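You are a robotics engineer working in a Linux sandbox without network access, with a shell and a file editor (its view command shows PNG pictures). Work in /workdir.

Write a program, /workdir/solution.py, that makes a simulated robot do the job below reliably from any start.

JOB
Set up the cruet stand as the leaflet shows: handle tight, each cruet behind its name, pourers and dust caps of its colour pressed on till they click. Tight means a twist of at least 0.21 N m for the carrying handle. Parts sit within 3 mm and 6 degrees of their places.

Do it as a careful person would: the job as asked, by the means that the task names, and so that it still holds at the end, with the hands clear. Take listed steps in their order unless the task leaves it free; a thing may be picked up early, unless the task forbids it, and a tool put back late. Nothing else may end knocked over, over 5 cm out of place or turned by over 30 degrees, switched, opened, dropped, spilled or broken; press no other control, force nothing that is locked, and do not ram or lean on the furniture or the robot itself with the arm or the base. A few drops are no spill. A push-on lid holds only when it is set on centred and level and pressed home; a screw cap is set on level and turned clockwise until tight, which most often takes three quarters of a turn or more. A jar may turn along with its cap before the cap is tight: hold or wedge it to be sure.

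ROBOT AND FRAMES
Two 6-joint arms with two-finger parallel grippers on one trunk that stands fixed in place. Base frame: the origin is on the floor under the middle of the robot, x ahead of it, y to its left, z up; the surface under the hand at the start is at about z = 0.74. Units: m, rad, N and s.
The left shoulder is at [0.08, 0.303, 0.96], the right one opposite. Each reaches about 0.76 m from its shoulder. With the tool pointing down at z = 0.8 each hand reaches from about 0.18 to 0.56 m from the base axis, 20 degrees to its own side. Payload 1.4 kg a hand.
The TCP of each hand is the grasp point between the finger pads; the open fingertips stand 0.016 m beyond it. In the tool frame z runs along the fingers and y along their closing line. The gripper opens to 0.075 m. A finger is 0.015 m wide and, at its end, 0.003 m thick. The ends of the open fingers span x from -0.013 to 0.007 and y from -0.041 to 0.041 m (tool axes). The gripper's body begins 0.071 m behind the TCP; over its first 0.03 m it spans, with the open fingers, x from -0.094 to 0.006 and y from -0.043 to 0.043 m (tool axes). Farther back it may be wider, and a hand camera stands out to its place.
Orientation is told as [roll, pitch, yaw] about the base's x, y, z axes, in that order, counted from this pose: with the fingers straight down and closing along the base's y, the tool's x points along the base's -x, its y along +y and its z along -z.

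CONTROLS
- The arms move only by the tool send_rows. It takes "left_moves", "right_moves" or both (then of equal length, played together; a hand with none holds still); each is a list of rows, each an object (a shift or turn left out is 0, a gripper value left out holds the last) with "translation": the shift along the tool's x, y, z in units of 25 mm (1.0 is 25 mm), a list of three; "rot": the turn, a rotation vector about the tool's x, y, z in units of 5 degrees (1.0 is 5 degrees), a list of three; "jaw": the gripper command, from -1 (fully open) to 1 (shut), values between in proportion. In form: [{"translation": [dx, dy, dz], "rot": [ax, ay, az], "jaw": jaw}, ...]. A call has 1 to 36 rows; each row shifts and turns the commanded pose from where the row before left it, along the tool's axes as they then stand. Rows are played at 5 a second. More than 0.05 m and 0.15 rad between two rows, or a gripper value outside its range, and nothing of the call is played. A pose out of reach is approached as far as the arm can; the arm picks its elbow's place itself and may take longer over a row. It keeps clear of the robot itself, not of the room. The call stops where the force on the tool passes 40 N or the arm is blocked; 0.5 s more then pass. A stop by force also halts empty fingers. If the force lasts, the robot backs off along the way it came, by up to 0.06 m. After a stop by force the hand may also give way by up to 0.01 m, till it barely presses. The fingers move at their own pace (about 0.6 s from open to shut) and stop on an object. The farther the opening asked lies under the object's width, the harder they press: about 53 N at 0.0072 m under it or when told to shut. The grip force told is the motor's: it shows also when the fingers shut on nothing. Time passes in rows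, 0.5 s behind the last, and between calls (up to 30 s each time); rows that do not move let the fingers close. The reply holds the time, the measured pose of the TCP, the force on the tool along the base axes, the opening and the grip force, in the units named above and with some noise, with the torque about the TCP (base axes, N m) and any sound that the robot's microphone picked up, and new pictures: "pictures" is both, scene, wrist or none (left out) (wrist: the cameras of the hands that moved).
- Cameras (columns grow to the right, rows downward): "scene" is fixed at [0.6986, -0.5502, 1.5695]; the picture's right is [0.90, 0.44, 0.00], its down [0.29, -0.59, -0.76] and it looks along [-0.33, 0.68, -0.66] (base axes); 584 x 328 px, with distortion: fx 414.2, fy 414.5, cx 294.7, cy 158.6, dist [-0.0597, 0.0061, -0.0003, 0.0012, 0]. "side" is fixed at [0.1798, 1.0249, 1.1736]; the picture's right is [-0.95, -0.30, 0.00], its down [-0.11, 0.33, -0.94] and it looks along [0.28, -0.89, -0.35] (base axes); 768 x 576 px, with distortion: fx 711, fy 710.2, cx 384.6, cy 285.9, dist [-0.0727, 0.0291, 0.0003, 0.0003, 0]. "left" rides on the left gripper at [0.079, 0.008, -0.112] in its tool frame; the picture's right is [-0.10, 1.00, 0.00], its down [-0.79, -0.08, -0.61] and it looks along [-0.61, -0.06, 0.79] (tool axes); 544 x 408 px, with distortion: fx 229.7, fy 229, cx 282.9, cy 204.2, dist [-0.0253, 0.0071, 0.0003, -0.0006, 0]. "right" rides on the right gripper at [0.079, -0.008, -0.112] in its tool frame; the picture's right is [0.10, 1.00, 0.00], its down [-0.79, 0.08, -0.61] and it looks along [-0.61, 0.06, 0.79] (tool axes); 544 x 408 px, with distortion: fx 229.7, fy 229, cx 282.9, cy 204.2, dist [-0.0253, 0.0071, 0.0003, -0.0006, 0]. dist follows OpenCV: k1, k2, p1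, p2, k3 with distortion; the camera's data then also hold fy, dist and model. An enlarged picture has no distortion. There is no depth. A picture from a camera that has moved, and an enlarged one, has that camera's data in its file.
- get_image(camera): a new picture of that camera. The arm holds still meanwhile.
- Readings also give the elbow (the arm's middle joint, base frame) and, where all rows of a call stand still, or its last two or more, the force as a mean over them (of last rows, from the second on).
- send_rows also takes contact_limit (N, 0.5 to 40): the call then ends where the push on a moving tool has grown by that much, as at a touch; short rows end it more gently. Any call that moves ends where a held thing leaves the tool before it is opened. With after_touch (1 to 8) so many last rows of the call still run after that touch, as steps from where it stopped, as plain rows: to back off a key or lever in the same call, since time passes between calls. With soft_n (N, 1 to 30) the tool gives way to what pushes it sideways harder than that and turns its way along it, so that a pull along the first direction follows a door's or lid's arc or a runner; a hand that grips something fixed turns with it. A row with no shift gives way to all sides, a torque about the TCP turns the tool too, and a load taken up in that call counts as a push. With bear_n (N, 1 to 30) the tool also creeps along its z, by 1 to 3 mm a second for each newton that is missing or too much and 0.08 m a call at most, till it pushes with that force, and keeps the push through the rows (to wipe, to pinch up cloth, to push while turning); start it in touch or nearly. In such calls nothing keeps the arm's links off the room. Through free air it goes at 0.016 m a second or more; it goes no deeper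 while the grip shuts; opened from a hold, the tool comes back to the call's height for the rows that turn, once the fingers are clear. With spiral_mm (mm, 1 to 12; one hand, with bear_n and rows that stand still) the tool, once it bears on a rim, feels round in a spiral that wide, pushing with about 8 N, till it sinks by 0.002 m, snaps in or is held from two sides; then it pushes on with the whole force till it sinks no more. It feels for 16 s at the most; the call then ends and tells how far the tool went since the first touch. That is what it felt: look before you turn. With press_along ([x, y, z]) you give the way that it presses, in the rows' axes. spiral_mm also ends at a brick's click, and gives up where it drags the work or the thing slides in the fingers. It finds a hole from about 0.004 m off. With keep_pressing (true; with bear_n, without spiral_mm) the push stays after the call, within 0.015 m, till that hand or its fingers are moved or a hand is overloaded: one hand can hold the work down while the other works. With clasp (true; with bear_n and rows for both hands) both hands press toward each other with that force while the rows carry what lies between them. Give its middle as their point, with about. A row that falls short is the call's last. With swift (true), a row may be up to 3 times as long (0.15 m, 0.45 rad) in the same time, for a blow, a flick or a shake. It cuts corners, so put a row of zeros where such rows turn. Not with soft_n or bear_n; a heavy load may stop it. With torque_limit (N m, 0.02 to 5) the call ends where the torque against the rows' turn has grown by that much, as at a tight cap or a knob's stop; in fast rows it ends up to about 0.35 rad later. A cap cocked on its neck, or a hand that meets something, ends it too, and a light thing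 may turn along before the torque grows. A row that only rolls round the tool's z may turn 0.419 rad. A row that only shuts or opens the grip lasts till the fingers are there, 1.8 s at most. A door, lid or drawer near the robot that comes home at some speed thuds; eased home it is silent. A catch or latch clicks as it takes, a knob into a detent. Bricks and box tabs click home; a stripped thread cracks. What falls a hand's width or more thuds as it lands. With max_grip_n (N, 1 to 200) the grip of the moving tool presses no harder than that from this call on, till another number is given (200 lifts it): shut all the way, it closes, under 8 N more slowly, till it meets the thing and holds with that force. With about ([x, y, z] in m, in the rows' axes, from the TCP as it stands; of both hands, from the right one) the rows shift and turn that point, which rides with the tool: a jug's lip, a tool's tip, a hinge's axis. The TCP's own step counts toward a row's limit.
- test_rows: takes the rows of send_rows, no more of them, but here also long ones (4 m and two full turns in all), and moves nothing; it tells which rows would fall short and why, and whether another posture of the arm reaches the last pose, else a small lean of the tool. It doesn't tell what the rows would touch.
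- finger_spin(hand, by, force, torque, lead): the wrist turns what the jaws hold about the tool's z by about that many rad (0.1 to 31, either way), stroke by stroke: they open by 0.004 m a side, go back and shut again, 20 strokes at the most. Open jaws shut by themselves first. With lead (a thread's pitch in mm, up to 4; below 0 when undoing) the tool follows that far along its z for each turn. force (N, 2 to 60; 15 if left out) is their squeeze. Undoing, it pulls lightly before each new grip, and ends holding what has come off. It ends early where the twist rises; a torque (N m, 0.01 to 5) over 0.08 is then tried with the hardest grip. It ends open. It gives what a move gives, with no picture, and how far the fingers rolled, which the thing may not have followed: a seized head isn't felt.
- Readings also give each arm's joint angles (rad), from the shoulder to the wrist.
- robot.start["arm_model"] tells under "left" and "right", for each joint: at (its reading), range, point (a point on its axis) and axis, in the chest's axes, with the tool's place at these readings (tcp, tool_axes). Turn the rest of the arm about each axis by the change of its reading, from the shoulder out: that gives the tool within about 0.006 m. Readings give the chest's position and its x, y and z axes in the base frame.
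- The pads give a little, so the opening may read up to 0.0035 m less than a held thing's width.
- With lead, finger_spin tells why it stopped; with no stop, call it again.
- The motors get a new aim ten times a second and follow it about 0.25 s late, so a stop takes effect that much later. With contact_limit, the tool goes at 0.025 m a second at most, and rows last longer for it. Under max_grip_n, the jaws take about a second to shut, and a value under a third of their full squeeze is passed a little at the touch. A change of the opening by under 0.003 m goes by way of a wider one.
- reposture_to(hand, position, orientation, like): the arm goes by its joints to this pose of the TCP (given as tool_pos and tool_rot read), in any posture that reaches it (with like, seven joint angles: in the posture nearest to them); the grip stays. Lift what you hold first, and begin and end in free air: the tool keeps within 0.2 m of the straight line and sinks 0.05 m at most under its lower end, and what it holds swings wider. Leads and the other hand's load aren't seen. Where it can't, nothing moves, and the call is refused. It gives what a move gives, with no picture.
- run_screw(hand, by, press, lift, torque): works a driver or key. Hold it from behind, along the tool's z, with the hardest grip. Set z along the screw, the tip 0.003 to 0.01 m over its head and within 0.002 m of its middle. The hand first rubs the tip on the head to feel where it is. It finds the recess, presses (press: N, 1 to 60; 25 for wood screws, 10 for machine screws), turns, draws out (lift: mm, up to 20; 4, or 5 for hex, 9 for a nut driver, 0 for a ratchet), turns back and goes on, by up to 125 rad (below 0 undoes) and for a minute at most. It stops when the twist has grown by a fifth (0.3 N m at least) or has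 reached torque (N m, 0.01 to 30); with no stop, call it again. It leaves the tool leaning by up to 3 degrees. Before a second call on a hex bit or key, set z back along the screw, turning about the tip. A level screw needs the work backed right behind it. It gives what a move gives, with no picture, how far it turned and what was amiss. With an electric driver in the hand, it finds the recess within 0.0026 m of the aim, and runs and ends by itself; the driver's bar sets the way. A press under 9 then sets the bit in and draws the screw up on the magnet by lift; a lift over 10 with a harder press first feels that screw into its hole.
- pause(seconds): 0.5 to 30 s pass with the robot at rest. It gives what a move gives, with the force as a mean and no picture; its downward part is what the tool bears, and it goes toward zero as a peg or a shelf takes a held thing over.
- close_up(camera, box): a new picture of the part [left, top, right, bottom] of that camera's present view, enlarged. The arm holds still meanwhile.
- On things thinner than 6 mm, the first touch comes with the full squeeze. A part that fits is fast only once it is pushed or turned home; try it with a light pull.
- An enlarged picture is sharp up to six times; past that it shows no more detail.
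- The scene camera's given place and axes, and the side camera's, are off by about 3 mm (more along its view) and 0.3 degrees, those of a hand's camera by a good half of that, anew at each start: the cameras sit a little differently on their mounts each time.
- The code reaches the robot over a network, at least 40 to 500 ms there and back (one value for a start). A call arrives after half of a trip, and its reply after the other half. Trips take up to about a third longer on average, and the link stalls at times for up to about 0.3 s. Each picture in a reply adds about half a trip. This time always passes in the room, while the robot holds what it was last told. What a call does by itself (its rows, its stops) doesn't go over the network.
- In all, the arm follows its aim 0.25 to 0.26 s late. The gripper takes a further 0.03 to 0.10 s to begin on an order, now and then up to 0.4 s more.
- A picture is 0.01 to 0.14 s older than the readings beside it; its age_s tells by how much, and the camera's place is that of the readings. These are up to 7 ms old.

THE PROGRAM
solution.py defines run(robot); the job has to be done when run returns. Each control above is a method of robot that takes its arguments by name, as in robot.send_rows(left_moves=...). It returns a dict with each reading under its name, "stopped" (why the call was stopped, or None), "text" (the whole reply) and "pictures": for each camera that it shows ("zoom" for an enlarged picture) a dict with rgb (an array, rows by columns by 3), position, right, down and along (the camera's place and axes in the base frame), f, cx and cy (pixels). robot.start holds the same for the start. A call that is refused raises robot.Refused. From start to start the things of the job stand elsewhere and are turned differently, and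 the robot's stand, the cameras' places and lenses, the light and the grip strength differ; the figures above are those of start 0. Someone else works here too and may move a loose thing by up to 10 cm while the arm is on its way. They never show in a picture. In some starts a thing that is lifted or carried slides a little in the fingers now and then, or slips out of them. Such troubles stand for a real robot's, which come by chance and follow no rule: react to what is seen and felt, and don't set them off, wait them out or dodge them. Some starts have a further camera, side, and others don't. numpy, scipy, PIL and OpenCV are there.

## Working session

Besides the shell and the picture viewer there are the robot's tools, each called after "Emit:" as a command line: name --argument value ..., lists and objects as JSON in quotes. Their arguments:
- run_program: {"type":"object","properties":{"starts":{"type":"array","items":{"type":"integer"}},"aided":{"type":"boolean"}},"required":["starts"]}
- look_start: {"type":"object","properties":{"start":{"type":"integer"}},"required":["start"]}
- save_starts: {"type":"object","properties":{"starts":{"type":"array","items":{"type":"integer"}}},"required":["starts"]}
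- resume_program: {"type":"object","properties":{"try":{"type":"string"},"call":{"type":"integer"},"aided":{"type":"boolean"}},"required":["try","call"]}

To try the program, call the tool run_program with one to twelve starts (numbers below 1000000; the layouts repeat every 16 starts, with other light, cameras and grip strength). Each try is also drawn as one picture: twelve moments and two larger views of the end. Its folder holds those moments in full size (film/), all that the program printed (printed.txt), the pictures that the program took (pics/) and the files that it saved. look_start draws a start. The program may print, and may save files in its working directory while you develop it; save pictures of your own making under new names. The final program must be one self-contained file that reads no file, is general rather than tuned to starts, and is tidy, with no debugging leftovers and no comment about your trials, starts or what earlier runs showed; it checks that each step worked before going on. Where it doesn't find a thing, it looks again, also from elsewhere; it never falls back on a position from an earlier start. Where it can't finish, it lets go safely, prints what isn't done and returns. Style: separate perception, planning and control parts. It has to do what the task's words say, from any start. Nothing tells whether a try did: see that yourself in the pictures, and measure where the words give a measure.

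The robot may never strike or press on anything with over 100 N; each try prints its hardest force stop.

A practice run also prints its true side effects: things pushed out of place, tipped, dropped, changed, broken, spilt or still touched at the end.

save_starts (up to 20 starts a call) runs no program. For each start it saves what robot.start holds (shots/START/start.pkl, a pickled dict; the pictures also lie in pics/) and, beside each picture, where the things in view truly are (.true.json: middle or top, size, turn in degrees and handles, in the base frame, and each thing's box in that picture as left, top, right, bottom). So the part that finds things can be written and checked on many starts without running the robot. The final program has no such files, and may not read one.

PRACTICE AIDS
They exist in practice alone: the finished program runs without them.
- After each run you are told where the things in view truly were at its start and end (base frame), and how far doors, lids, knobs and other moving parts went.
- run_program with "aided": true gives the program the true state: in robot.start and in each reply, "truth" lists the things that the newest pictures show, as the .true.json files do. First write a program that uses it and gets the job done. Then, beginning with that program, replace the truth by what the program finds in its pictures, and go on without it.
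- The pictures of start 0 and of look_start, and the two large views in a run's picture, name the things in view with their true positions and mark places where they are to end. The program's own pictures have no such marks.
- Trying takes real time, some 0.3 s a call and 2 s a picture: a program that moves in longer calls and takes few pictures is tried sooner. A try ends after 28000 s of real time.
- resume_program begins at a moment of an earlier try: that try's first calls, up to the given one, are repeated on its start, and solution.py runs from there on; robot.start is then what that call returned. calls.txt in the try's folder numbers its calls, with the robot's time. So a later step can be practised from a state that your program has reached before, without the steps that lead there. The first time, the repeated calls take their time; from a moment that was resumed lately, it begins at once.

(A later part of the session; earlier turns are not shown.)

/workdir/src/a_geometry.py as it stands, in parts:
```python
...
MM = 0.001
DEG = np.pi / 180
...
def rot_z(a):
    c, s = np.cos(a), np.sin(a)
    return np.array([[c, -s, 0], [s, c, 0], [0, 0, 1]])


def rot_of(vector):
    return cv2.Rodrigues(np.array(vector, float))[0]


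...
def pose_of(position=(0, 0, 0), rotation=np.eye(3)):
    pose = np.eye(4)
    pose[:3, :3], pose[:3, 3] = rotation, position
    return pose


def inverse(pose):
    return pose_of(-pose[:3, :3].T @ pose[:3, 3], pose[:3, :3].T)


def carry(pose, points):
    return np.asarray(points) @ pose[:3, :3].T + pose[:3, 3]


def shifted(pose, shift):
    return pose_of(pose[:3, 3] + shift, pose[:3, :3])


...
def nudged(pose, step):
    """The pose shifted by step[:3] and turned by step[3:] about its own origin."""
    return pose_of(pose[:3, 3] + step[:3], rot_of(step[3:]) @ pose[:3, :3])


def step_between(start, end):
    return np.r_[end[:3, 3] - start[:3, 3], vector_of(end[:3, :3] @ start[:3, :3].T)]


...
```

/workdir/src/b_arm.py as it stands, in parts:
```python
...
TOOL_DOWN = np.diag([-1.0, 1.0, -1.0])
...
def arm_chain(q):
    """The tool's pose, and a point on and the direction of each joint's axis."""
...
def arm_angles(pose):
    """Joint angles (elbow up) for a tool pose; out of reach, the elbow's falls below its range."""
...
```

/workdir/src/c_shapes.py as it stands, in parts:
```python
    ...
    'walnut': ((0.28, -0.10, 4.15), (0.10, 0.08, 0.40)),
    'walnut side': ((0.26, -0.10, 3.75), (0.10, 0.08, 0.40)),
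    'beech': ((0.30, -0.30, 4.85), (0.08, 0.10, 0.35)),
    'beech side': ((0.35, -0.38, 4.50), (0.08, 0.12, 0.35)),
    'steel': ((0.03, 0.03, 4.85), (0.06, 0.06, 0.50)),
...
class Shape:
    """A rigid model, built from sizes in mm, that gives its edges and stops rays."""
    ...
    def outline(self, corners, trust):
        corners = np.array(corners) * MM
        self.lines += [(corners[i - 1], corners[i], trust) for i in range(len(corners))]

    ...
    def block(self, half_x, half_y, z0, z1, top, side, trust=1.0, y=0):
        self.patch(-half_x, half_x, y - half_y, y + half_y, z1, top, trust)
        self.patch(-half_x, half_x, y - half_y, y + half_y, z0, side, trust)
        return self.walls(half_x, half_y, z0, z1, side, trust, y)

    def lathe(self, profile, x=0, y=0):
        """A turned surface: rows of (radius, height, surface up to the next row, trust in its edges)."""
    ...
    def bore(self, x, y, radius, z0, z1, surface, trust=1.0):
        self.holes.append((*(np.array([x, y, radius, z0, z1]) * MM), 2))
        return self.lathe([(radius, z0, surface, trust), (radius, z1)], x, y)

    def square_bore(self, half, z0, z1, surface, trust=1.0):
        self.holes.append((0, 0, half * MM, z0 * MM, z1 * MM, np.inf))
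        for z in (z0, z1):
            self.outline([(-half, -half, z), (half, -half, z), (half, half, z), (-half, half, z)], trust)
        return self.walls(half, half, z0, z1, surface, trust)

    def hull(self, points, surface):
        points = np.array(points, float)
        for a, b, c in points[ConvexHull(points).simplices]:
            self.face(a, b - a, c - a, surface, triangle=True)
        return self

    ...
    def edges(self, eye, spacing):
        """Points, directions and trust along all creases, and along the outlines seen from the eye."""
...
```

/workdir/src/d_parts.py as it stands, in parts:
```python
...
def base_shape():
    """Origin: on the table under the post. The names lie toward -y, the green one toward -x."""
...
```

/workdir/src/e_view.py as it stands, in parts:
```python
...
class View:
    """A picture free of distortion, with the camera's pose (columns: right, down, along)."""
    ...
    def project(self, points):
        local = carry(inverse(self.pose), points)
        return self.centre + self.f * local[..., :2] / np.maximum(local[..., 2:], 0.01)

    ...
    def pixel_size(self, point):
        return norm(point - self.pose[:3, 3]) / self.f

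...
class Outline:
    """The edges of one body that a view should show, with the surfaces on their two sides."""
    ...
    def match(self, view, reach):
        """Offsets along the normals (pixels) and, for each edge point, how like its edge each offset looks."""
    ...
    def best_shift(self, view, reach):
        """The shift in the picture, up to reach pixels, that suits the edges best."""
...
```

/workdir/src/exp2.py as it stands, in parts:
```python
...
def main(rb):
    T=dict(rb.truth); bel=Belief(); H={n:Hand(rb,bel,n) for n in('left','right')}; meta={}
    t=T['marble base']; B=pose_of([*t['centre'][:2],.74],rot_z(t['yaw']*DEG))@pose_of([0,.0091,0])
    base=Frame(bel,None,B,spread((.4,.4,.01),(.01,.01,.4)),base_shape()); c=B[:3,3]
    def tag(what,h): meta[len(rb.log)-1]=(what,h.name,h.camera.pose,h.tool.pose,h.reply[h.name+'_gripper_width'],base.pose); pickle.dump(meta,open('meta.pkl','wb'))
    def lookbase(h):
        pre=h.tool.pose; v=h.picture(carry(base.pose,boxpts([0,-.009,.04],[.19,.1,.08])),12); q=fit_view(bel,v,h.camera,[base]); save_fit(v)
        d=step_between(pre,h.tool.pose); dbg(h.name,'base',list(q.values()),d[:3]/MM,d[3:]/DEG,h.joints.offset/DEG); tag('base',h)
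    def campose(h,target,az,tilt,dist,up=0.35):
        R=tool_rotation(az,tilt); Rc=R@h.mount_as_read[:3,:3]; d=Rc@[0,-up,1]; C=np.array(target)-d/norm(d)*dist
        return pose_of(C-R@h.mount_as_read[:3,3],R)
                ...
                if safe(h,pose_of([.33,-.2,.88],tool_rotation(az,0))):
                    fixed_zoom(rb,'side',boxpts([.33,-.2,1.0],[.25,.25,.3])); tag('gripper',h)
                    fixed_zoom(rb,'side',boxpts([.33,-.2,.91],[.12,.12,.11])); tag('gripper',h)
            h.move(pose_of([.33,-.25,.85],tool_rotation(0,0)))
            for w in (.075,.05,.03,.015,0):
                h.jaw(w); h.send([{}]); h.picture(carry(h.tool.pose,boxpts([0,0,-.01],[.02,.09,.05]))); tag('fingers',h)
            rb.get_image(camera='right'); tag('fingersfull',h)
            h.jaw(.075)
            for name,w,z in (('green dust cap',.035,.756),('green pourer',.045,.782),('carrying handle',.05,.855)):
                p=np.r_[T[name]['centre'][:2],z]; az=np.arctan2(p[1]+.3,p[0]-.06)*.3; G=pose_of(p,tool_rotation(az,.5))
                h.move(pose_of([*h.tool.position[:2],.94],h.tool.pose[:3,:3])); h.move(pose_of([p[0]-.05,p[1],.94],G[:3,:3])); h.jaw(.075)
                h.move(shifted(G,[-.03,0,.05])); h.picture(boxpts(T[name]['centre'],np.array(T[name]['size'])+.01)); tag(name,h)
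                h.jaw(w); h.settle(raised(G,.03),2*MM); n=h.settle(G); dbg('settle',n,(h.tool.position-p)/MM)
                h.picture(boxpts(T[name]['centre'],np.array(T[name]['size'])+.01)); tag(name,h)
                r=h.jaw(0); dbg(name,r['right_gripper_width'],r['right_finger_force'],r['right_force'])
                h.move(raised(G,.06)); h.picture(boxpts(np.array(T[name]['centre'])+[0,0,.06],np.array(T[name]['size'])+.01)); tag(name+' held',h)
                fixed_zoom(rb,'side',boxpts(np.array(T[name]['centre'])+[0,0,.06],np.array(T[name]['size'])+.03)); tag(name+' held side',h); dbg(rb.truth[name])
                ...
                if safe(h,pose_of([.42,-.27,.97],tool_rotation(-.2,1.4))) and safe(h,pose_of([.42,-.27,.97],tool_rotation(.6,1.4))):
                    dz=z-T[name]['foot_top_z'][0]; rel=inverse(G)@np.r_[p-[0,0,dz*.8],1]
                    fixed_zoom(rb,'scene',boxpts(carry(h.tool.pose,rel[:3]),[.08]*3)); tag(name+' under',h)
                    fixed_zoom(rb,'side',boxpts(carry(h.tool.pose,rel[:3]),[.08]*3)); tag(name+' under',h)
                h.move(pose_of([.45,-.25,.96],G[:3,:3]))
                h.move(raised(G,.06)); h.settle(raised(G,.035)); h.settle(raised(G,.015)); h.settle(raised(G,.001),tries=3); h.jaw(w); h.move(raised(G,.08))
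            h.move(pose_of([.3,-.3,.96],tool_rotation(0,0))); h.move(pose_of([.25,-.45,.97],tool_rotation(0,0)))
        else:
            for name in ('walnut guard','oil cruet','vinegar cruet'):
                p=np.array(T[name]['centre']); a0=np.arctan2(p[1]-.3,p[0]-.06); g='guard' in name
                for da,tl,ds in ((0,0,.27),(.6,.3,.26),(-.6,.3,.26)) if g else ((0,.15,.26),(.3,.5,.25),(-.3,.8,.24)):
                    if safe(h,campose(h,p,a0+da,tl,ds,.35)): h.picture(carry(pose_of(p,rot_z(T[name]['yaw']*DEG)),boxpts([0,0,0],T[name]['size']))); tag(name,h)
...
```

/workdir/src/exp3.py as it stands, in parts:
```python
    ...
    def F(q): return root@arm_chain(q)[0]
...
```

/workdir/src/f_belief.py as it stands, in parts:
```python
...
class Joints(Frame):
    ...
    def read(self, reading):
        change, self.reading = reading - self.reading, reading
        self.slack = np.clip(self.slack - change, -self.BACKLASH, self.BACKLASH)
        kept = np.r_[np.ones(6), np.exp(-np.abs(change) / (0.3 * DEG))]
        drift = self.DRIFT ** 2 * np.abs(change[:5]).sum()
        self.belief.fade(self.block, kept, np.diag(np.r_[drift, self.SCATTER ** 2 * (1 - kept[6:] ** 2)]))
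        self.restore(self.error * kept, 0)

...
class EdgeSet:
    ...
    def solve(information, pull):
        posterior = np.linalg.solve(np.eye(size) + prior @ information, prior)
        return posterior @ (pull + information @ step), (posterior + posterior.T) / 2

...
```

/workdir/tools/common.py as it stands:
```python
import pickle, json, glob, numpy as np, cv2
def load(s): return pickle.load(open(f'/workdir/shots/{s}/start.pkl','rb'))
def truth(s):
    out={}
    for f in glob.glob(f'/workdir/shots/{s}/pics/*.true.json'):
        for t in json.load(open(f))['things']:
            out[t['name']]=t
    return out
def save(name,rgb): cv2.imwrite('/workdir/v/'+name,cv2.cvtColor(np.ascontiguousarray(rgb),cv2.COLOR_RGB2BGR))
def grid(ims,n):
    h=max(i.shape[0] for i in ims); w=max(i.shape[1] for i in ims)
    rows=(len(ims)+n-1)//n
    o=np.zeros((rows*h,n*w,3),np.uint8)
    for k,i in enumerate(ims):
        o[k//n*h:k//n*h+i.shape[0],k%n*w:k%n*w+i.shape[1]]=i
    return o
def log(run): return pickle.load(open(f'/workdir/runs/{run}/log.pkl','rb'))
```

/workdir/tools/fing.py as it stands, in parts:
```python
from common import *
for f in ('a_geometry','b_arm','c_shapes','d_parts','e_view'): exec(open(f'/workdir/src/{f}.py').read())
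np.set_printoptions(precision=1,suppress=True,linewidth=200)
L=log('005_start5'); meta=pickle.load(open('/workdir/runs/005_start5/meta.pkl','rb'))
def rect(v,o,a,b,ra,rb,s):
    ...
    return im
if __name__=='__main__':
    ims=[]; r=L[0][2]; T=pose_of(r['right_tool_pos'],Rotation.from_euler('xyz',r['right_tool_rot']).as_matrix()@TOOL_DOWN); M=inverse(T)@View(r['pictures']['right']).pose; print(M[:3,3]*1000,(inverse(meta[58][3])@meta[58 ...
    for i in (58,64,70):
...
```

View /workdir/v/a.png

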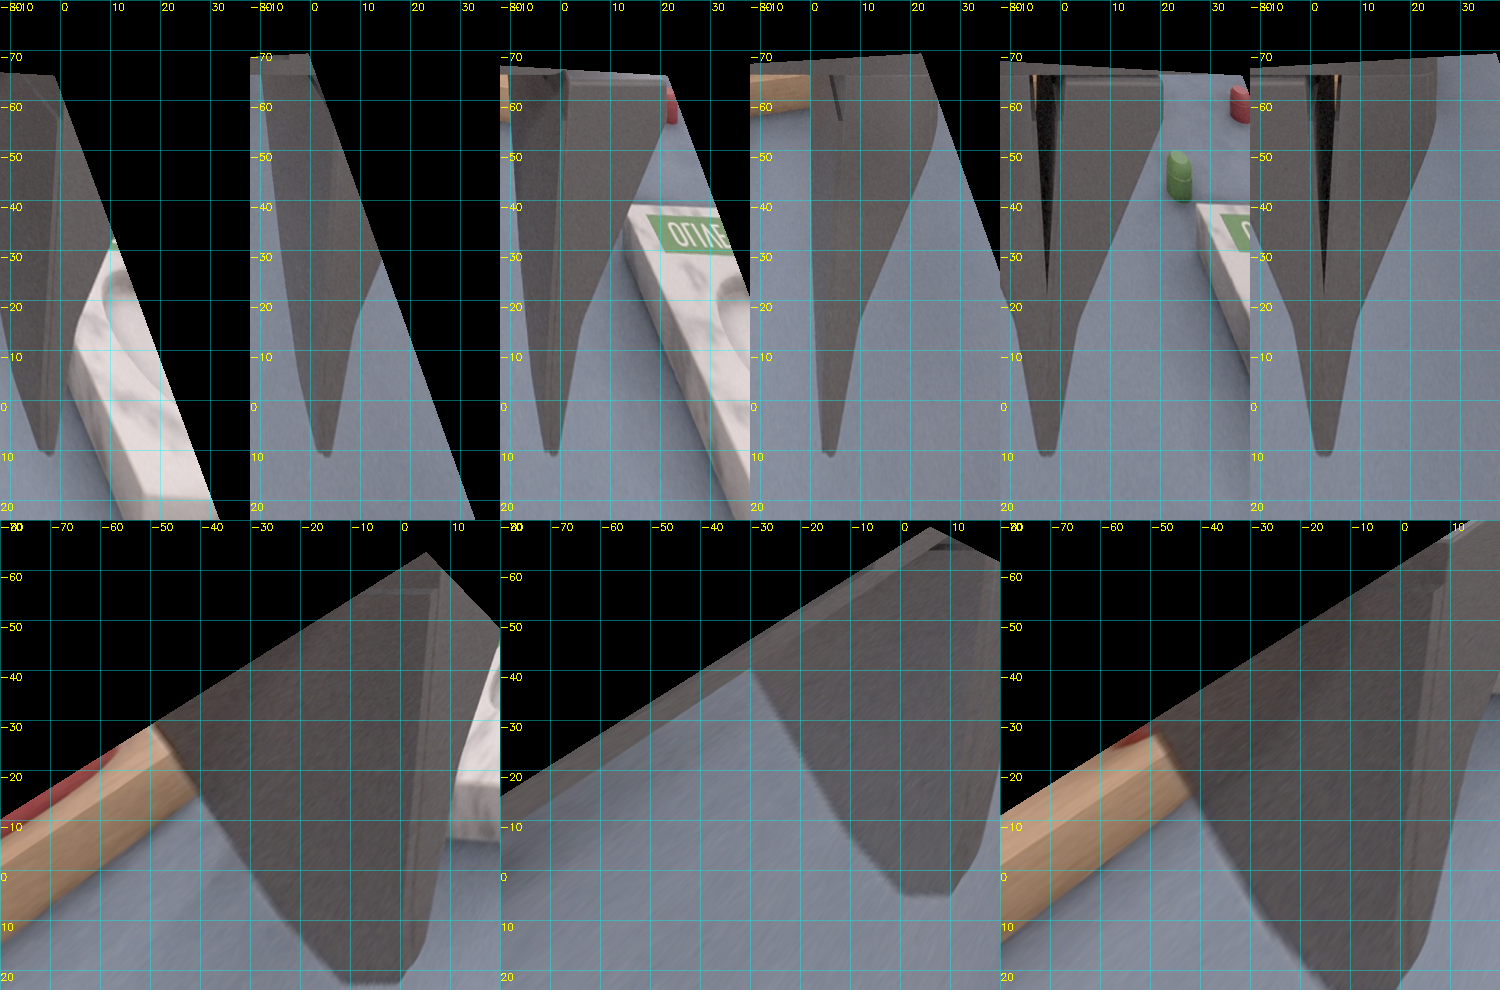

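View /workdir/v/b.png

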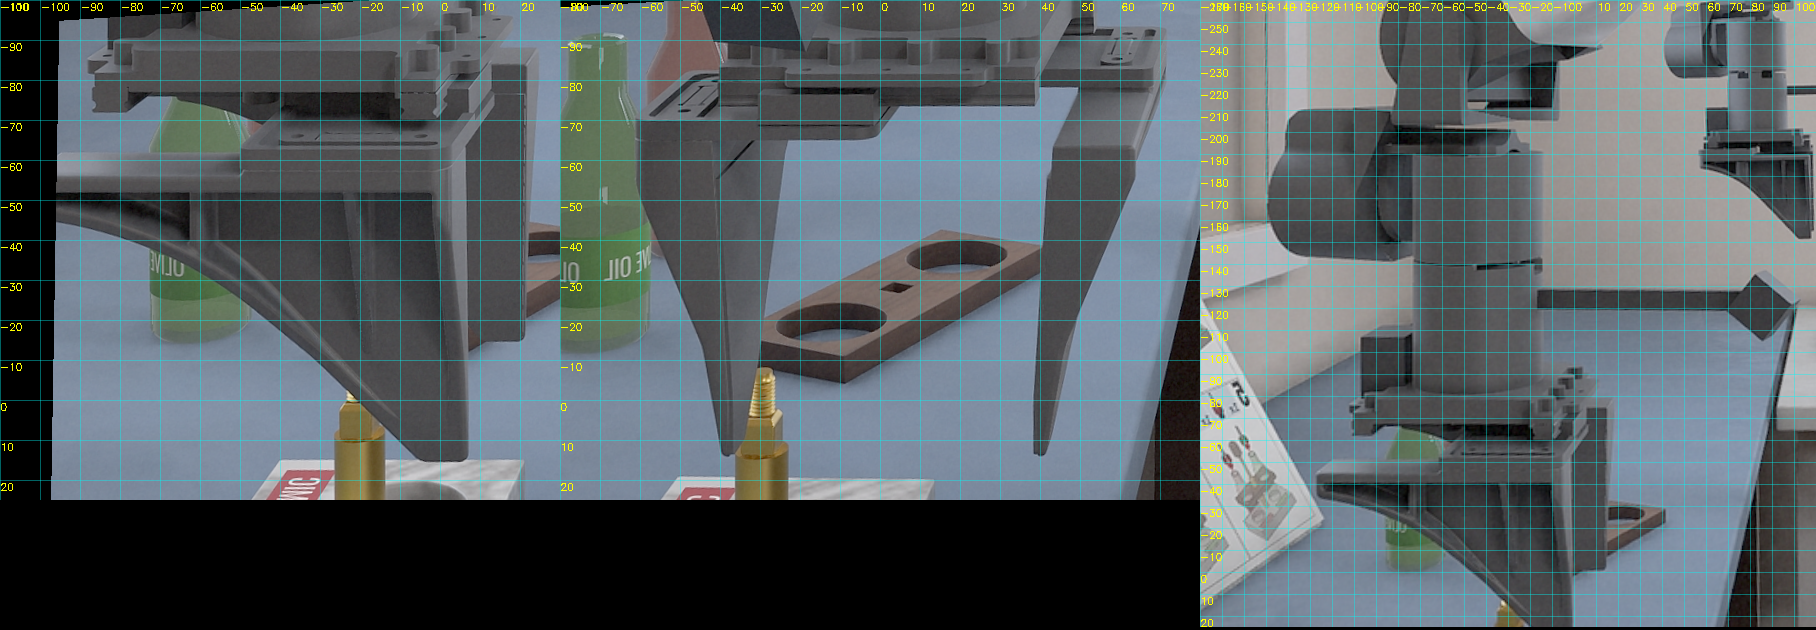

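```bash
cd /workdir && sed -i "s/    'hollow': .*/    'rubber': ((0.02, 0.03, 3.85), (0.08, 0.08, 0.45)),\n    'paper': ((0.06, 0.00, 5.10), (0.06, 0.05, 0.35)),/" src/c_shapes.py && cd tools && cat > cal.py <<'EOF'
from common import *
import sys
for f in ('a_geometry','b_arm','c_shapes','d_parts','e_view'): exec(open(f'/workdir/src/{f}.py').read())
from scipy.spatial import cKDTree
from types import SimpleNamespace as NS
np.set_printoptions(precision=2,suppress=True,linewidth=200)
def cap(d,c):
    return Shape().lathe([(0,0,c,0),(d.r0,0,c,1),(d.r0,d.z1,c,1),(d.r1,d.z1,c,1),(d.r1,d.z2,c,1),(d.r3,d.z3,c,1),(0,d.z3)])
CAP=dict(r0=7.4,z1=13,r1=7.1,z2=18.3,r3=4.7,z3=22)
def pourer(d,c):
    return Shape().lathe([(0,d.p0,'rubber',0),(d.q0,d.p0,'rubber',1),(d.q1,d.p1,'rubber',1),(d.q2,0,c,0),(d.r,0,c,1),(d.r,d.z1,c,1),(d.r2,d.z2,c,1),(d.s0,d.z2,'steel',.5),(d.s1,d.z3,'steel',.5),(d.s2,d.z4,'steel',.5),(d.s3,d.z5,'steel',.3),(0,d.z5)])
POURER=dict(p0=-16,q0=7.5,p1=-13,q1=8.8,q2=9.5,r=13.9,z1=10,r2=13,z2=11,s0=4.6,s1=3.1,z3=32,s2=3,z4=45,s3=2.5,z5=46)
def cruet(d,c):
    g=c+' glass'
    return Shape().lathe([(0,0,g,0),(d.r0,0,g,.3),(d.r,d.z0,g,.3),(d.r,d.l0,c,1),(d.rl,d.l0,c,1),(d.rl,d.l1,g,1),(d.r,d.l1,g,.6),(d.r,d.z1,g,.6),(d.n,d.z2,g,1),(d.n,d.z3,g,1),(0,d.z3)])
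CRUET=dict(r0=20.5,r=22,z0=2,l0=18,l1=48,rl=22.3,z1=87,n=12,z2=106,z3=128)
def guard(d,c):
    s=Shape().block(d.hx,d.hy,0,d.z,'walnut','walnut side')
    for x in(-d.wx,d.wx): s.bore(x,0,d.r,0,d.z,'walnut side')
    return s.square_bore(d.sq,0,d.z,'walnut side',.3)
GUARD=dict(hx=77,hy=29,z=12,wx=47,r=24,sq=5.5)
def handle(d,c):
    w='walnut'; b='brass'
    return Shape().lathe([(0,0,b,0),(d.r0,0,b,1),(d.r0,d.z1,b,1),(d.r1,d.z2,b,1),(d.r1,d.z3,w,.3),(d.k0,d.z3,w,.3),(d.k1,d.z4,w,.3),(d.k1,d.z5,w,.3),(d.k2,d.z6,w,.5),(0,d.z6)])
HANDLE=dict(r0=9,z1=18,r1=4,z2=25,z3=86,k0=7,k1=14.6,z4=92,z5=115,k2=10,z6=120)
def rack(d,c): return Shape().block(d.hx,d.hy,0,d.z,'beech','beech side')
RACK=dict(hx=83,hy=28,z=28)
def fingers(d,w):
    s=Shape()
    for sg in(-1,1):
        lv=[(d.z0,d.a0,d.b0,d.t0),(d.z1,d.a1,d.b1,d.t1),(-55,-62,6,d.t2),(-66,-62,6,d.t2)]
        R=[[(b,sg*w/2,z),(b,sg*(w/2+t),z),(a,sg*(w/2+t),z),(a,sg*w/2,z)] for z,a,b,t in lv]
        for k,(lo,hi) in enumerate(zip(R,R[1:])):
            s.hull(lo+hi,'gripper')
            s.lines+=[(np.array(p)*MM,np.array(q)*MM,(1,.3,0)[k]) for p,q in zip(lo,hi)]
        s.outline(R[0],2)
    return s
FING=dict(z0=16,a0=-8,b0=6,t0=2,z1=-15,a1=-31,b1=6,t1=6,t2=22.5)
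def pick(off,sc,pred,sig):
    w=sc*np.exp(-0.5*((off-pred[:,None])/sig)**2); k=w.argmax(1); i=np.arange(len(k)); return off[i,k],sc[i,k]
def fit(view,shape,pose,reaches,occl=(),sig=(3,.5),shift=0):
    """moves the body; prior in mm, deg"""
    P0=pose; W=np.diag(1/np.r_[[sig[0]*MM]*3,[sig[1]*DEG]*3]**2)
    if shift:
        o=Outline(view,shape,pose,occl); s=o.best_shift(view,shift); c=carry(pose,o.local).mean(0)
        pose=shifted(pose,view.pose[:3,:2]@s*view.pixel_size(c))
    for rc in reaches:
        o=Outline(view,shape,pose,occl,spacing=4)
        if len(o)<10: return None
        off,sc=o.match(view,rc); J=np.array([((view.project(carry(nudged(pose,np.eye(6)[k]*1e-5),o.local))-o.pixels)*o.normal).sum(1)/1e-5 for k in range(6)]).T; x=np.zeros(6); x0=step_between(P0,pose)
        for sg in rc*np.array([.7,.5,.35,.25,.2,.2]):
            d,s=pick(off,sc,J@x,max(sg*1.5,1.5)); r=d-J@x; w=o.trust*np.minimum(s/.3,1)/(1+(r/max(sg,1))**2)**2
            x=np.linalg.solve((J.T*w)@J+W,(J.T*w)@d-W@x0)
        old=pose; pose=nudged(pose,x)
    r=d-J@x
    return NS(o=o,J=J,r=r,w=w,s=s,pose=pose,old=old,W=W,x0=step_between(P0,pose),good=((abs(r)<1.5)&(s>.15)).mean(),rms=np.sqrt((w*r*r).sum()/w.sum()))
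def dimjac(view,mk,dims,arg,names,pose,o):
    eye=carry(inverse(pose),view.pose[:3,3]); sp=4*view.pixel_size(pose[:3,3]); out=[]
    for n in names:
        loc=mk(NS(**{**dims,n:dims[n]+0.002}),arg).edges(eye,sp)[0]; d,i=cKDTree(loc).query(o.local)
        out.append(((view.project(carry(pose,loc[i]))-view.project(carry(pose,o.local)))*o.normal).sum(1)/0.002*(d<2e-5))
    return np.array(out).T
def draw(view,F):
    im=np.clip(255*(view.rgb/255)**.75,0,255).astype(np.uint8).copy()
    if F:
        for p,r,s in zip(view.project(carry(F.pose,F.o.local)),F.r,F.s): cv2.circle(im,(int(p[0]*16),int(p[1]*16)),12,(0,255,255) if abs(r)<1.5 and s>.1 else(255,0,255),-1,cv2.LINE_AA,4)
    return cv2.resize(im,(544,410))
def calibrate(mk,dims,fixed,data,its=5,first=(24,12,6),sig=(3,.5),shift=40,wd=1.):
    dims=dict(dims); names=[n for n in dims if n not in fixed]; d0=np.array([dims[n] for n in names],float); cur=[None]*len(data)
    for it in range(its):
        H=np.eye(len(names))*wd; g=wd*(d0-[dims[n] for n in names]); Fs=[]
        for k,(v,pose,arg,occl) in enumerate(data):
            sh=mk(NS(**dims),arg); F=fit(v,sh,pose if it==0 else cur[k],first if it==0 else((10,6) if it<3 else(5,4)),occl,sig,shift if it==0 else 0); Fs.append(F)
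            if not F: cur[k]=pose; continue
            cur[k]=F.pose; D=dimjac(v,mk,dims,arg,names,F.old,F.o); J,w,r=F.J,F.w,F.r
            A=np.linalg.inv((J.T*w)@J+F.W); B=(J.T*w)@D; x0=step_between(pose,F.pose)
            H+=(D.T*w)@D-B.T@A@B; g+=(D.T*w)@r-B.T@A@((J.T*w)@r-F.W@x0)
        x=np.linalg.solve(H,g)
        for n,d in zip(names,x): dims[n]+=float(d)
    print(mk.__name__,'good',np.array([F.good for F in Fs if F]),'rms',np.array([F.rms for F in Fs if F])); print('  ',{n:round(float(d),2) for n,d in dims.items()})
    for (v,pose,*_),c in list(zip(data,cur))[:8]: s=step_between(pose,c); print('    ',s[:3]/MM,s[3:]/DEG)
    return dims,[draw(d[0],F) for d,F in zip(data,Fs)],cur
if __name__=='__main__':
    L=log('005_start5'); meta=pickle.load(open('/workdir/runs/005_start5/meta.pkl','rb')); T={t['name']:t for t in L[0][2]['truth']}
    def V(i,own=True):
        v=View(L[i][2]['pictures']['zoom'])
        if own: v.pose=meta[i][2]
        return v
    def at(n,z): return pose_of([*T[n]['centre'][:2],z],rot_z(T[n]['yaw']*DEG))
    ims=[]; t=T['marble base']; B=[(base_shape(),meta[77][5])]
    _,i,_=calibrate(guard,GUARD,['hx'],[(V(k),at('walnut guard',.74),0,()) for k in(228,230,232)]); ims+=i[:2]
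    _,i,_=calibrate(cruet,CRUET,['z3','r0','z0'],[(V(k),at(n,.74),c,()) for n,c,ks in(('oil cruet','green',(234,236,238)),('vinegar cruet','red',(240,242,244))) for k in ks]); ims+=[i[0],i[1],i[5]]
    _,i,_=calibrate(cap,CAP,['z3'],[(V(k),at('green dust cap',.74),'green',B) for k in(77,95)]+[(V(99,False),at('red dust cap',.74),'red',())],shift=90); ims+=i[::2]
    R=[(rack(NS(**RACK),0),at('peg block',.74))]
    _,i,_=calibrate(pourer,POURER,['z5'],[(V(k),at('green pourer',.7682),'green',R) for k in(132,145)]+[(V(132),at('red pourer',.7682),'red',R),(V(149,False),at('red pourer',.7682),'red',R)],shift=60); ims+=[i[0],i[3]]
    _,i,_=calibrate(handle,HANDLE,['z6'],[(V(149,False),at('carrying handle',.746),0,R),(V(132),at('carrying handle',.746),0,R)],shift=60); ims+=i[:1]
    def VT(i): v=V(i); v.pose=inverse(meta[i][3])@v.pose; return v
    _,i,_=calibrate(fingers,FING,['z0','b0'],[(VT(k),np.eye(4),meta[k][4]*1000,()) for k in(58,61,64,67,95)],sig=(3,.1),shift=30); ims+=i[::3]
    save('a.png',grid(ims,3))
EOF
python cal.py
```

```text
guard good [0.55 0.87 0.59] rms [0.21 0.21 0.28]
   {'hx': 77.0, 'hy': 28.93, 'z': 11.6, 'wx': 47.09, 'r': 23.33, 'sq': 5.64}
     [-2.87  3.31 -1.75] [ 0.78  0.5  -0.25]
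     [ 0.05  2.54 -1.21] [ 0.64 -0.16 -0.02]
     [-1.85  2.88 -2.12] [ 0.73  0.19 -0.18]
cruet good [0.96 0.89 0.84 0.99 0.95 0.83] rms [0.31 0.35 0.32 0.29 0.35 0.34]
   {'r0': 20.5, 'r': 21.77, 'z0': 2.0, 'l0': 19.33, 'l1': 49.35, 'rl': 22.02, 'z1': 84.98, 'n': 12.28, 'z2': 105.12, 'z3': 128.0}
     [-2.25  2.81  0.74] [ 0.32 -0.22 -0.  ]
     [-0.33  2.11 -0.4 ] [ 0.53 -0.11 -0.01]
     [-1.25  3.01 -1.41] [ 0.45  0.09 -0.  ]
     [-2.78  3.9   0.14] [ 0.62 -0.04 -0.  ]
     [-0.89  3.34 -0.58] [ 0.79  0.19 -0.  ]
     [-1.56  3.61 -1.64] [ 0.71  0.22 -0.01]
cap good [0.98 0.85 1.  ] rms [0.19 0.18 0.12]
   {'r0': 7.46, 'z1': 13.45, 'r1': 7.18, 'z2': 18.83, 'r3': 5.05, 'z3': 22.0}
     [ 1.41 -0.64  0.15] [-0.14  0.09 -0.  ]
     [ 0.65 -0.51 -0.2 ] [-0.   -0.06 -0.  ]
     [-2.09 -1.03  1.89] [ 0.11 -0.06  0.  ]
pourer good [0.69 0.6  0.57 0.  ] rms [0.24 0.3  0.25 0.54]
   {'p0': -16.0, 'q0': 7.5, 'p1': -13.0, 'q1': 8.8, 'q2': 9.5, 'r': 13.76, 'z1': 10.8, 'r2': 13.17, 'z2': 11.64, 's0': 4.78, 's1': 3.47, 'z3': 31.97, 's2': 3.45, 'z4': 44.15, 's3': 2.24, 'z5': 46.0}
     [ 0.96 -1.25  1.05] [-0.15 -0.58 -0.  ]
     [-1.09 -0.35 -0.91] [-0.2   0.66 -0.  ]
     [ 0.81 -1.44  1.04] [-0.05 -0.49 -0.  ]
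     [  9.27 -11.79 -10.22] [-0.12 -0.28 -0.  ]
handle good [0.03 0.79] rms [0.61 0.21]
   {'r0': 9.41, 'z1': 18.52, 'r1': 3.96, 'z2': 24.93, 'z3': 86.02, 'k0': 6.98, 'k1': 14.65, 'z4': 91.9, 'z5': 115.03, 'k2': 9.76, 'z6': 120.0}
     [-7.66  0.98 -9.41] [-0.07 -0.34 -0.  ]
     [ 2.2  -0.9   4.37] [-0.03 -0.02  0.  ]
fingers good [0.82 0.8  0.76 0.79 0.78] rms [0.3  0.29 0.27 0.22 0.31]
   {'z0': 16.0, 'a0': -7.26, 'b0': 6.0, 't0': 2.02, 'z1': -12.87, 'a1': -28.77, 'b1': 5.98, 't1': 7.22, 't2': 24.83}
     [ 0.36 -1.36 -0.34] [-0.07 -0.25  0.12]
     [ 0.66 -1.41 -0.65] [-0.16 -0.22  0.02]
     [ 1.29 -1.47 -1.36] [-0.16 -0.06 -0.11]
     [ 2.39 -1.61 -3.19] [-0.04 -0.1  -0.15]
     [ 0.7  -1.37 -0.18] [-0.29 -0.09  0.01]
```

View /workdir/v/a.png

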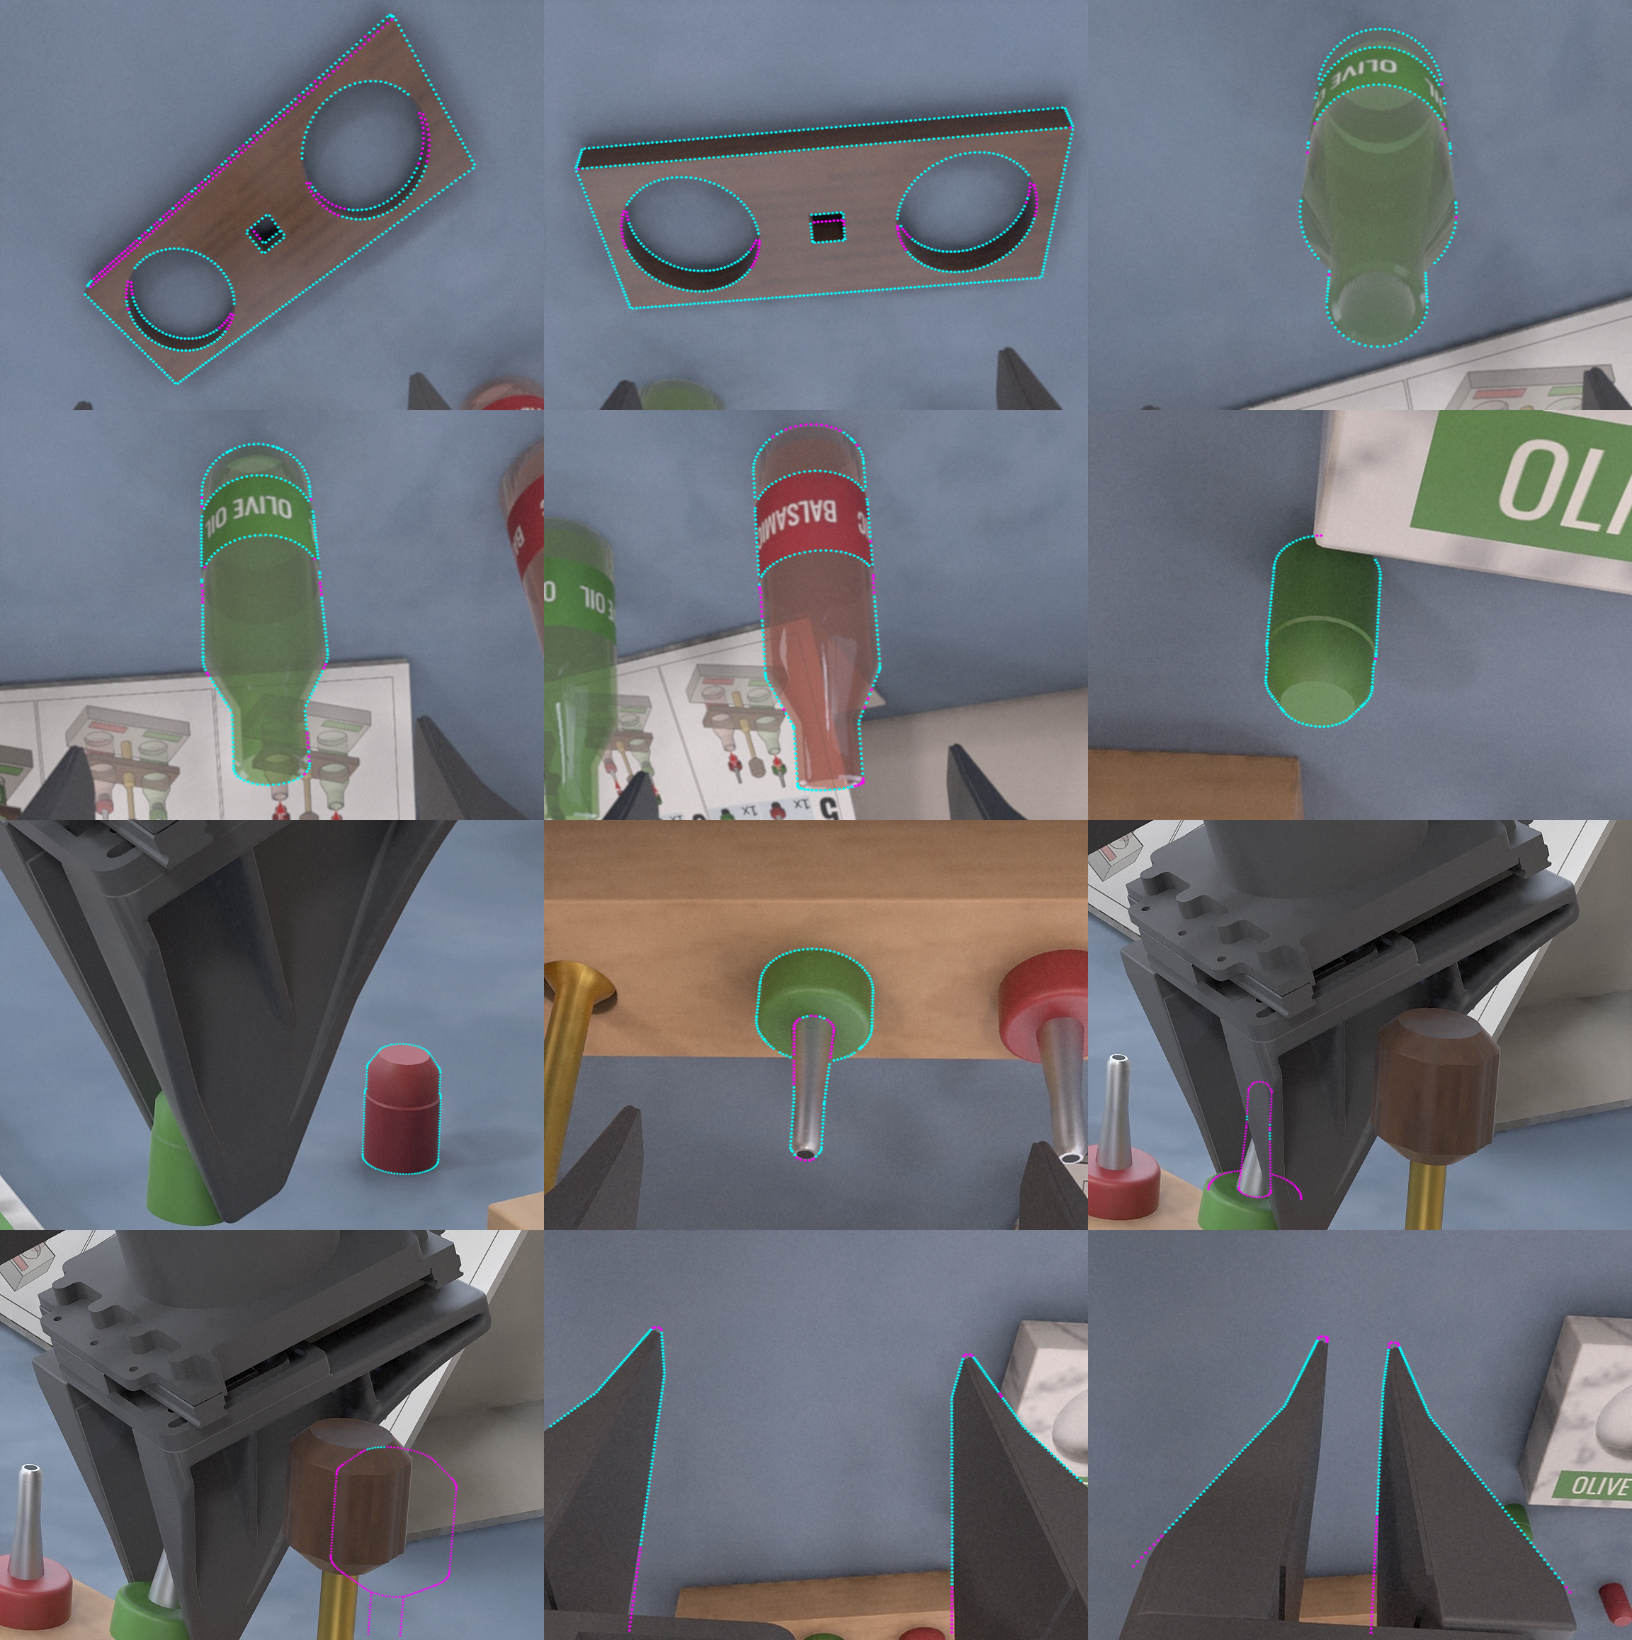

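```bash
cd /workdir/tools && cat > cal2.py <<'EOF'
from cal import *
def fingers(d,w):
    s=Shape()
    for sg in(-1,1):
        lv=[(d.z0,d.a0,d.b0,0,d.t0),(d.z1,d.a1,d.b1,0,d.t1),(-55,d.a2,d.b2,d.i2,d.t2),(-66,d.a2,d.b2,d.i2,d.t2)]
        R=[[(b,sg*(w/2+i+d.g),z),(b,sg*(w/2+t),z),(a,sg*(w/2+t),z),(a,sg*(w/2+i+d.g),z)] for z,a,b,i,t in lv]
        for k,(lo,hi) in enumerate(zip(R,R[1:])):
            s.hull(lo+hi,'gripper')
            s.lines+=[(np.array(p)*MM,np.array(q)*MM,(1,.3,0)[k]) for p,q in zip(lo,hi)]
        s.outline(R[0],1)
    return s
F0=dict(z0=15,a0=-8,b0=6,t0=2,z1=-13,a1=-29,b1=6,t1=7,t2=24,a2=-62,b2=6,i2=2,g=0.)
if __name__=='__main__':
    L=log('005_start5'); meta=pickle.load(open('/workdir/runs/005_start5/meta.pkl','rb'))
    def VT(i): v=View(L[i][2]['pictures']['zoom']); v.pose=inverse(meta[58][3])@meta[58][2]; return v
    data=[(VT(k),meta[k][4]*1000) for k in(58,61,64,67,70,95,145,189)]
    dims=dict(F0); names=[n for n in dims if n not in('b1',)]; pose=pose_of([0,-1.4e-3,0]); d0=np.array([dims[n] for n in names],float)
    for it,rc in enumerate((16,12,8,6,5,4,4,4)):
        n=len(names); pr=np.r_[np.full(n,1/2.**2),[1/.002**2]*3,[1/(.2*DEG)**2]*3]; H=np.diag(pr); g=-pr*np.r_[[dims[k] for k in names]-d0,step_between(np.eye(4),pose)]; Fs=[]
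        for v,w in data:
            F=fit(v,fingers(NS(**dims),w),pose,(rc,),sig=(1e-4,1e-5)); Fs.append(F); D=np.c_[dimjac(v,fingers,dims,w,names,pose,F.o),F.J]; H+=(D.T*F.w)@D; g+=(D.T*F.w)@F.r
        x=np.linalg.solve(H,g)
        for k,d in zip(names,x): dims[k]+=float(d)
        pose=nudged(pose,x[n:])
    print([round(F.good,2) for F in Fs],[round(F.rms,2) for F in Fs],{n:round(float(d),2) for n,d in dims.items()}); s=step_between(np.eye(4),pose); print(s[:3]/MM,s[3:]/DEG)
    save('a.png',grid([draw(d[0],F) for d,F in zip(data,Fs)][:6],3)); out=[]
    for s in range(16):
        r=load(s)
        for h in('left','right'):
            T=pose_of(r[h+'_tool_pos'],Rotation.from_euler('xyz',r[h+'_tool_rot']).as_matrix()@TOOL_DOWN); v=View(r['pictures'][h]); v.pose=inverse(T)@v.pose
            F=fit(v,fingers(NS(**dims),r[h+'_gripper_width']*1000),np.eye(4),(8,5,3),sig=(3,.2),shift=10); out.append(np.r_[F.pose[:3,3]/MM,F.good,v.pose[:3,3]/MM])
    out=np.array(out); print(out[:12]); print(out.mean(0),out.std(0))
EOF
python cal2.py
```

```text
[np.float64(0.88), np.float64(0.91), np.float64(0.79), np.float64(0.71), np.float64(0.14), np.float64(0.83), np.float64(0.61), np.float64(0.96)] [np.float64(0.33), np.float64(0.27), np.float64(0.35), np.float64(0.33), np.float64(0.88), np.float64(0.37), np.float64(0.34), np.float64(0.25)] {'z0': 14.86, 'a0': -6.23, 'b0': 5.78, 't0': 2.86, 'z1': -12.53, 'a1': -26.95, 'b1': 6.0, 't1': 7.62, 't2': 22.67, 'a2': -63.1, 'b2': 8.7, 'i2': 3.97, 'g': 0.09}
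[-0.65 -1.29  1.17] [-0.03  0.03  0.17]
[[  -1.43    0.9    -0.16    0.83   79.57    8.7  -112.93]
 [  -1.63   -1.36    0.31    0.78   78.54   -8.88 -112.78]
 [   2.28   -0.5    -1.05    0.83   79.77    7.43 -112.83]
 [  -1.82   -1.07    1.75    0.81   78.07   -7.38 -112.71]
 [  -0.99    0.56    2.83    0.81   79.33    8.83 -112.59]
 [   1.48   -1.39   -1.87    0.82   79.04   -9.   -112.57]
 [  -1.48    0.28    2.53    0.83   79.91    7.04 -112.74]
 [   0.05    2.29   -1.58    0.81   78.03   -6.94 -112.99]
 [  -0.61    1.05    0.73    0.84   78.54    9.23 -113.12]
 [  -1.59   -1.46    2.05    0.79   79.48   -9.3  -112.55]
 [   0.11   -2.02   -0.83    0.81   79.72    8.64 -112.64]
 [  -1.46   -2.73    0.88    0.78   78.27   -8.75 -112.49]]
[  -0.18   -0.23    0.3     0.82   78.97   -0.01 -112.69] [1.64 1.4  1.78 0.03 0.77 8.13 0.19]
```

```bash
cd /workdir/tools && cat > stiff.py <<'EOF'
from common import *
import sys
for f in ('a_geometry','b_arm'): exec(open(f'/workdir/src/{f}.py').read())
np.set_printoptions(precision=3,suppress=True,linewidth=220)
for run,i1 in (('006_start5',112),('006_start2',112),('005_start5',147)):
    h='right'; L=log(run); root=pose_of((0.06,-.3,.96))
    def P(r): return pose_of(r[h+'_tool_pos'],Rotation.from_euler('xyz',r[h+'_tool_rot']).as_matrix()@TOOL_DOWN)
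    def Q(p): return arm_angles(inverse(root)@p)
    cmd=P(L[0][2]); E=[];TQ=[]
    for i,(n,k,r) in enumerate(L[:i1]):
        if n=='reposture_to': cmd=pose_of(k['position'],Rotation.from_euler('xyz',k['orientation']).as_matrix()@TOOL_DOWN)
        if n=='send_rows' and h+'_moves' in k:
            for x in k[h+'_moves']: cmd=cmd@pose_of(np.array(x.get('translation',[0,0,0]))*.025,rot_of(np.array(x.get('rot',[0,0,0]))*5*DEG))
            q=Q(P(r)); T,pts,ax=arm_chain(q); J=np.c_[np.cross(ax,T[:3,3]-pts),ax]
            E.append(Q(cmd)-q); TQ.append(J@np.r_[r[h+'_force'],r[h+'_moment']])
    E=np.array(E);TQ=np.array(TQ); print(run)
    for j in range(6):
        A=np.c_[E[:,j],np.ones(len(E))]; x=np.linalg.lstsq(A,TQ[:,j],rcond=None)[0]; print(j+1,x,'res',np.std(TQ[:,j]-A@x).round(3),'range',np.percentile(E[:,j],[3,97])*1000)
EOF
python stiff.py
```

```text
006_start5
1 [-26.069  -0.029] res 0.193 range [-4.424  6.544]
2 [-26.669   0.035] res 0.283 range [-14.797  10.146]
3 [-77.986  -0.071] res 0.524 range [-8.38   5.421]
4 [-6.182 -0.03 ] res 0.375 range [-10.378   7.454]
5 [-0.403 -0.024] res 0.091 range [-5.963  4.281]
6 [-2.085  0.01 ] res 0.037 range [-4.432  6.468]
006_start2
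1 [-29.19   -0.022] res 0.199 range [-5.271  4.228]
2 [-17.879   0.043] res 0.289 range [-14.658  11.101]
3 [-52.781  -0.052] res 0.583 range [-9.492  7.055]
4 [-7.251 -0.042] res 0.409 range [-7.548  6.255]
5 [ 0.867 -0.017] res 0.099 range [-5.89   7.369]
6 [-4.315  0.006] res 0.041 range [-6.492  9.006]
005_start5
1 [-38.352  -0.032] res 0.219 range [-6.04   5.818]
2 [-50.562  -0.173] res 0.714 range [-14.49   30.124]
3 [-71.201   0.047] res 0.549 range [-13.195  22.778]
4 [-2.187 -0.022] res 0.484 range [-12.555  66.444]
5 [-3.163 -0.028] res 0.109 range [-7.271 14.846]
6 [-3.683  0.015] res 0.052 range [-10.166   8.075]
```

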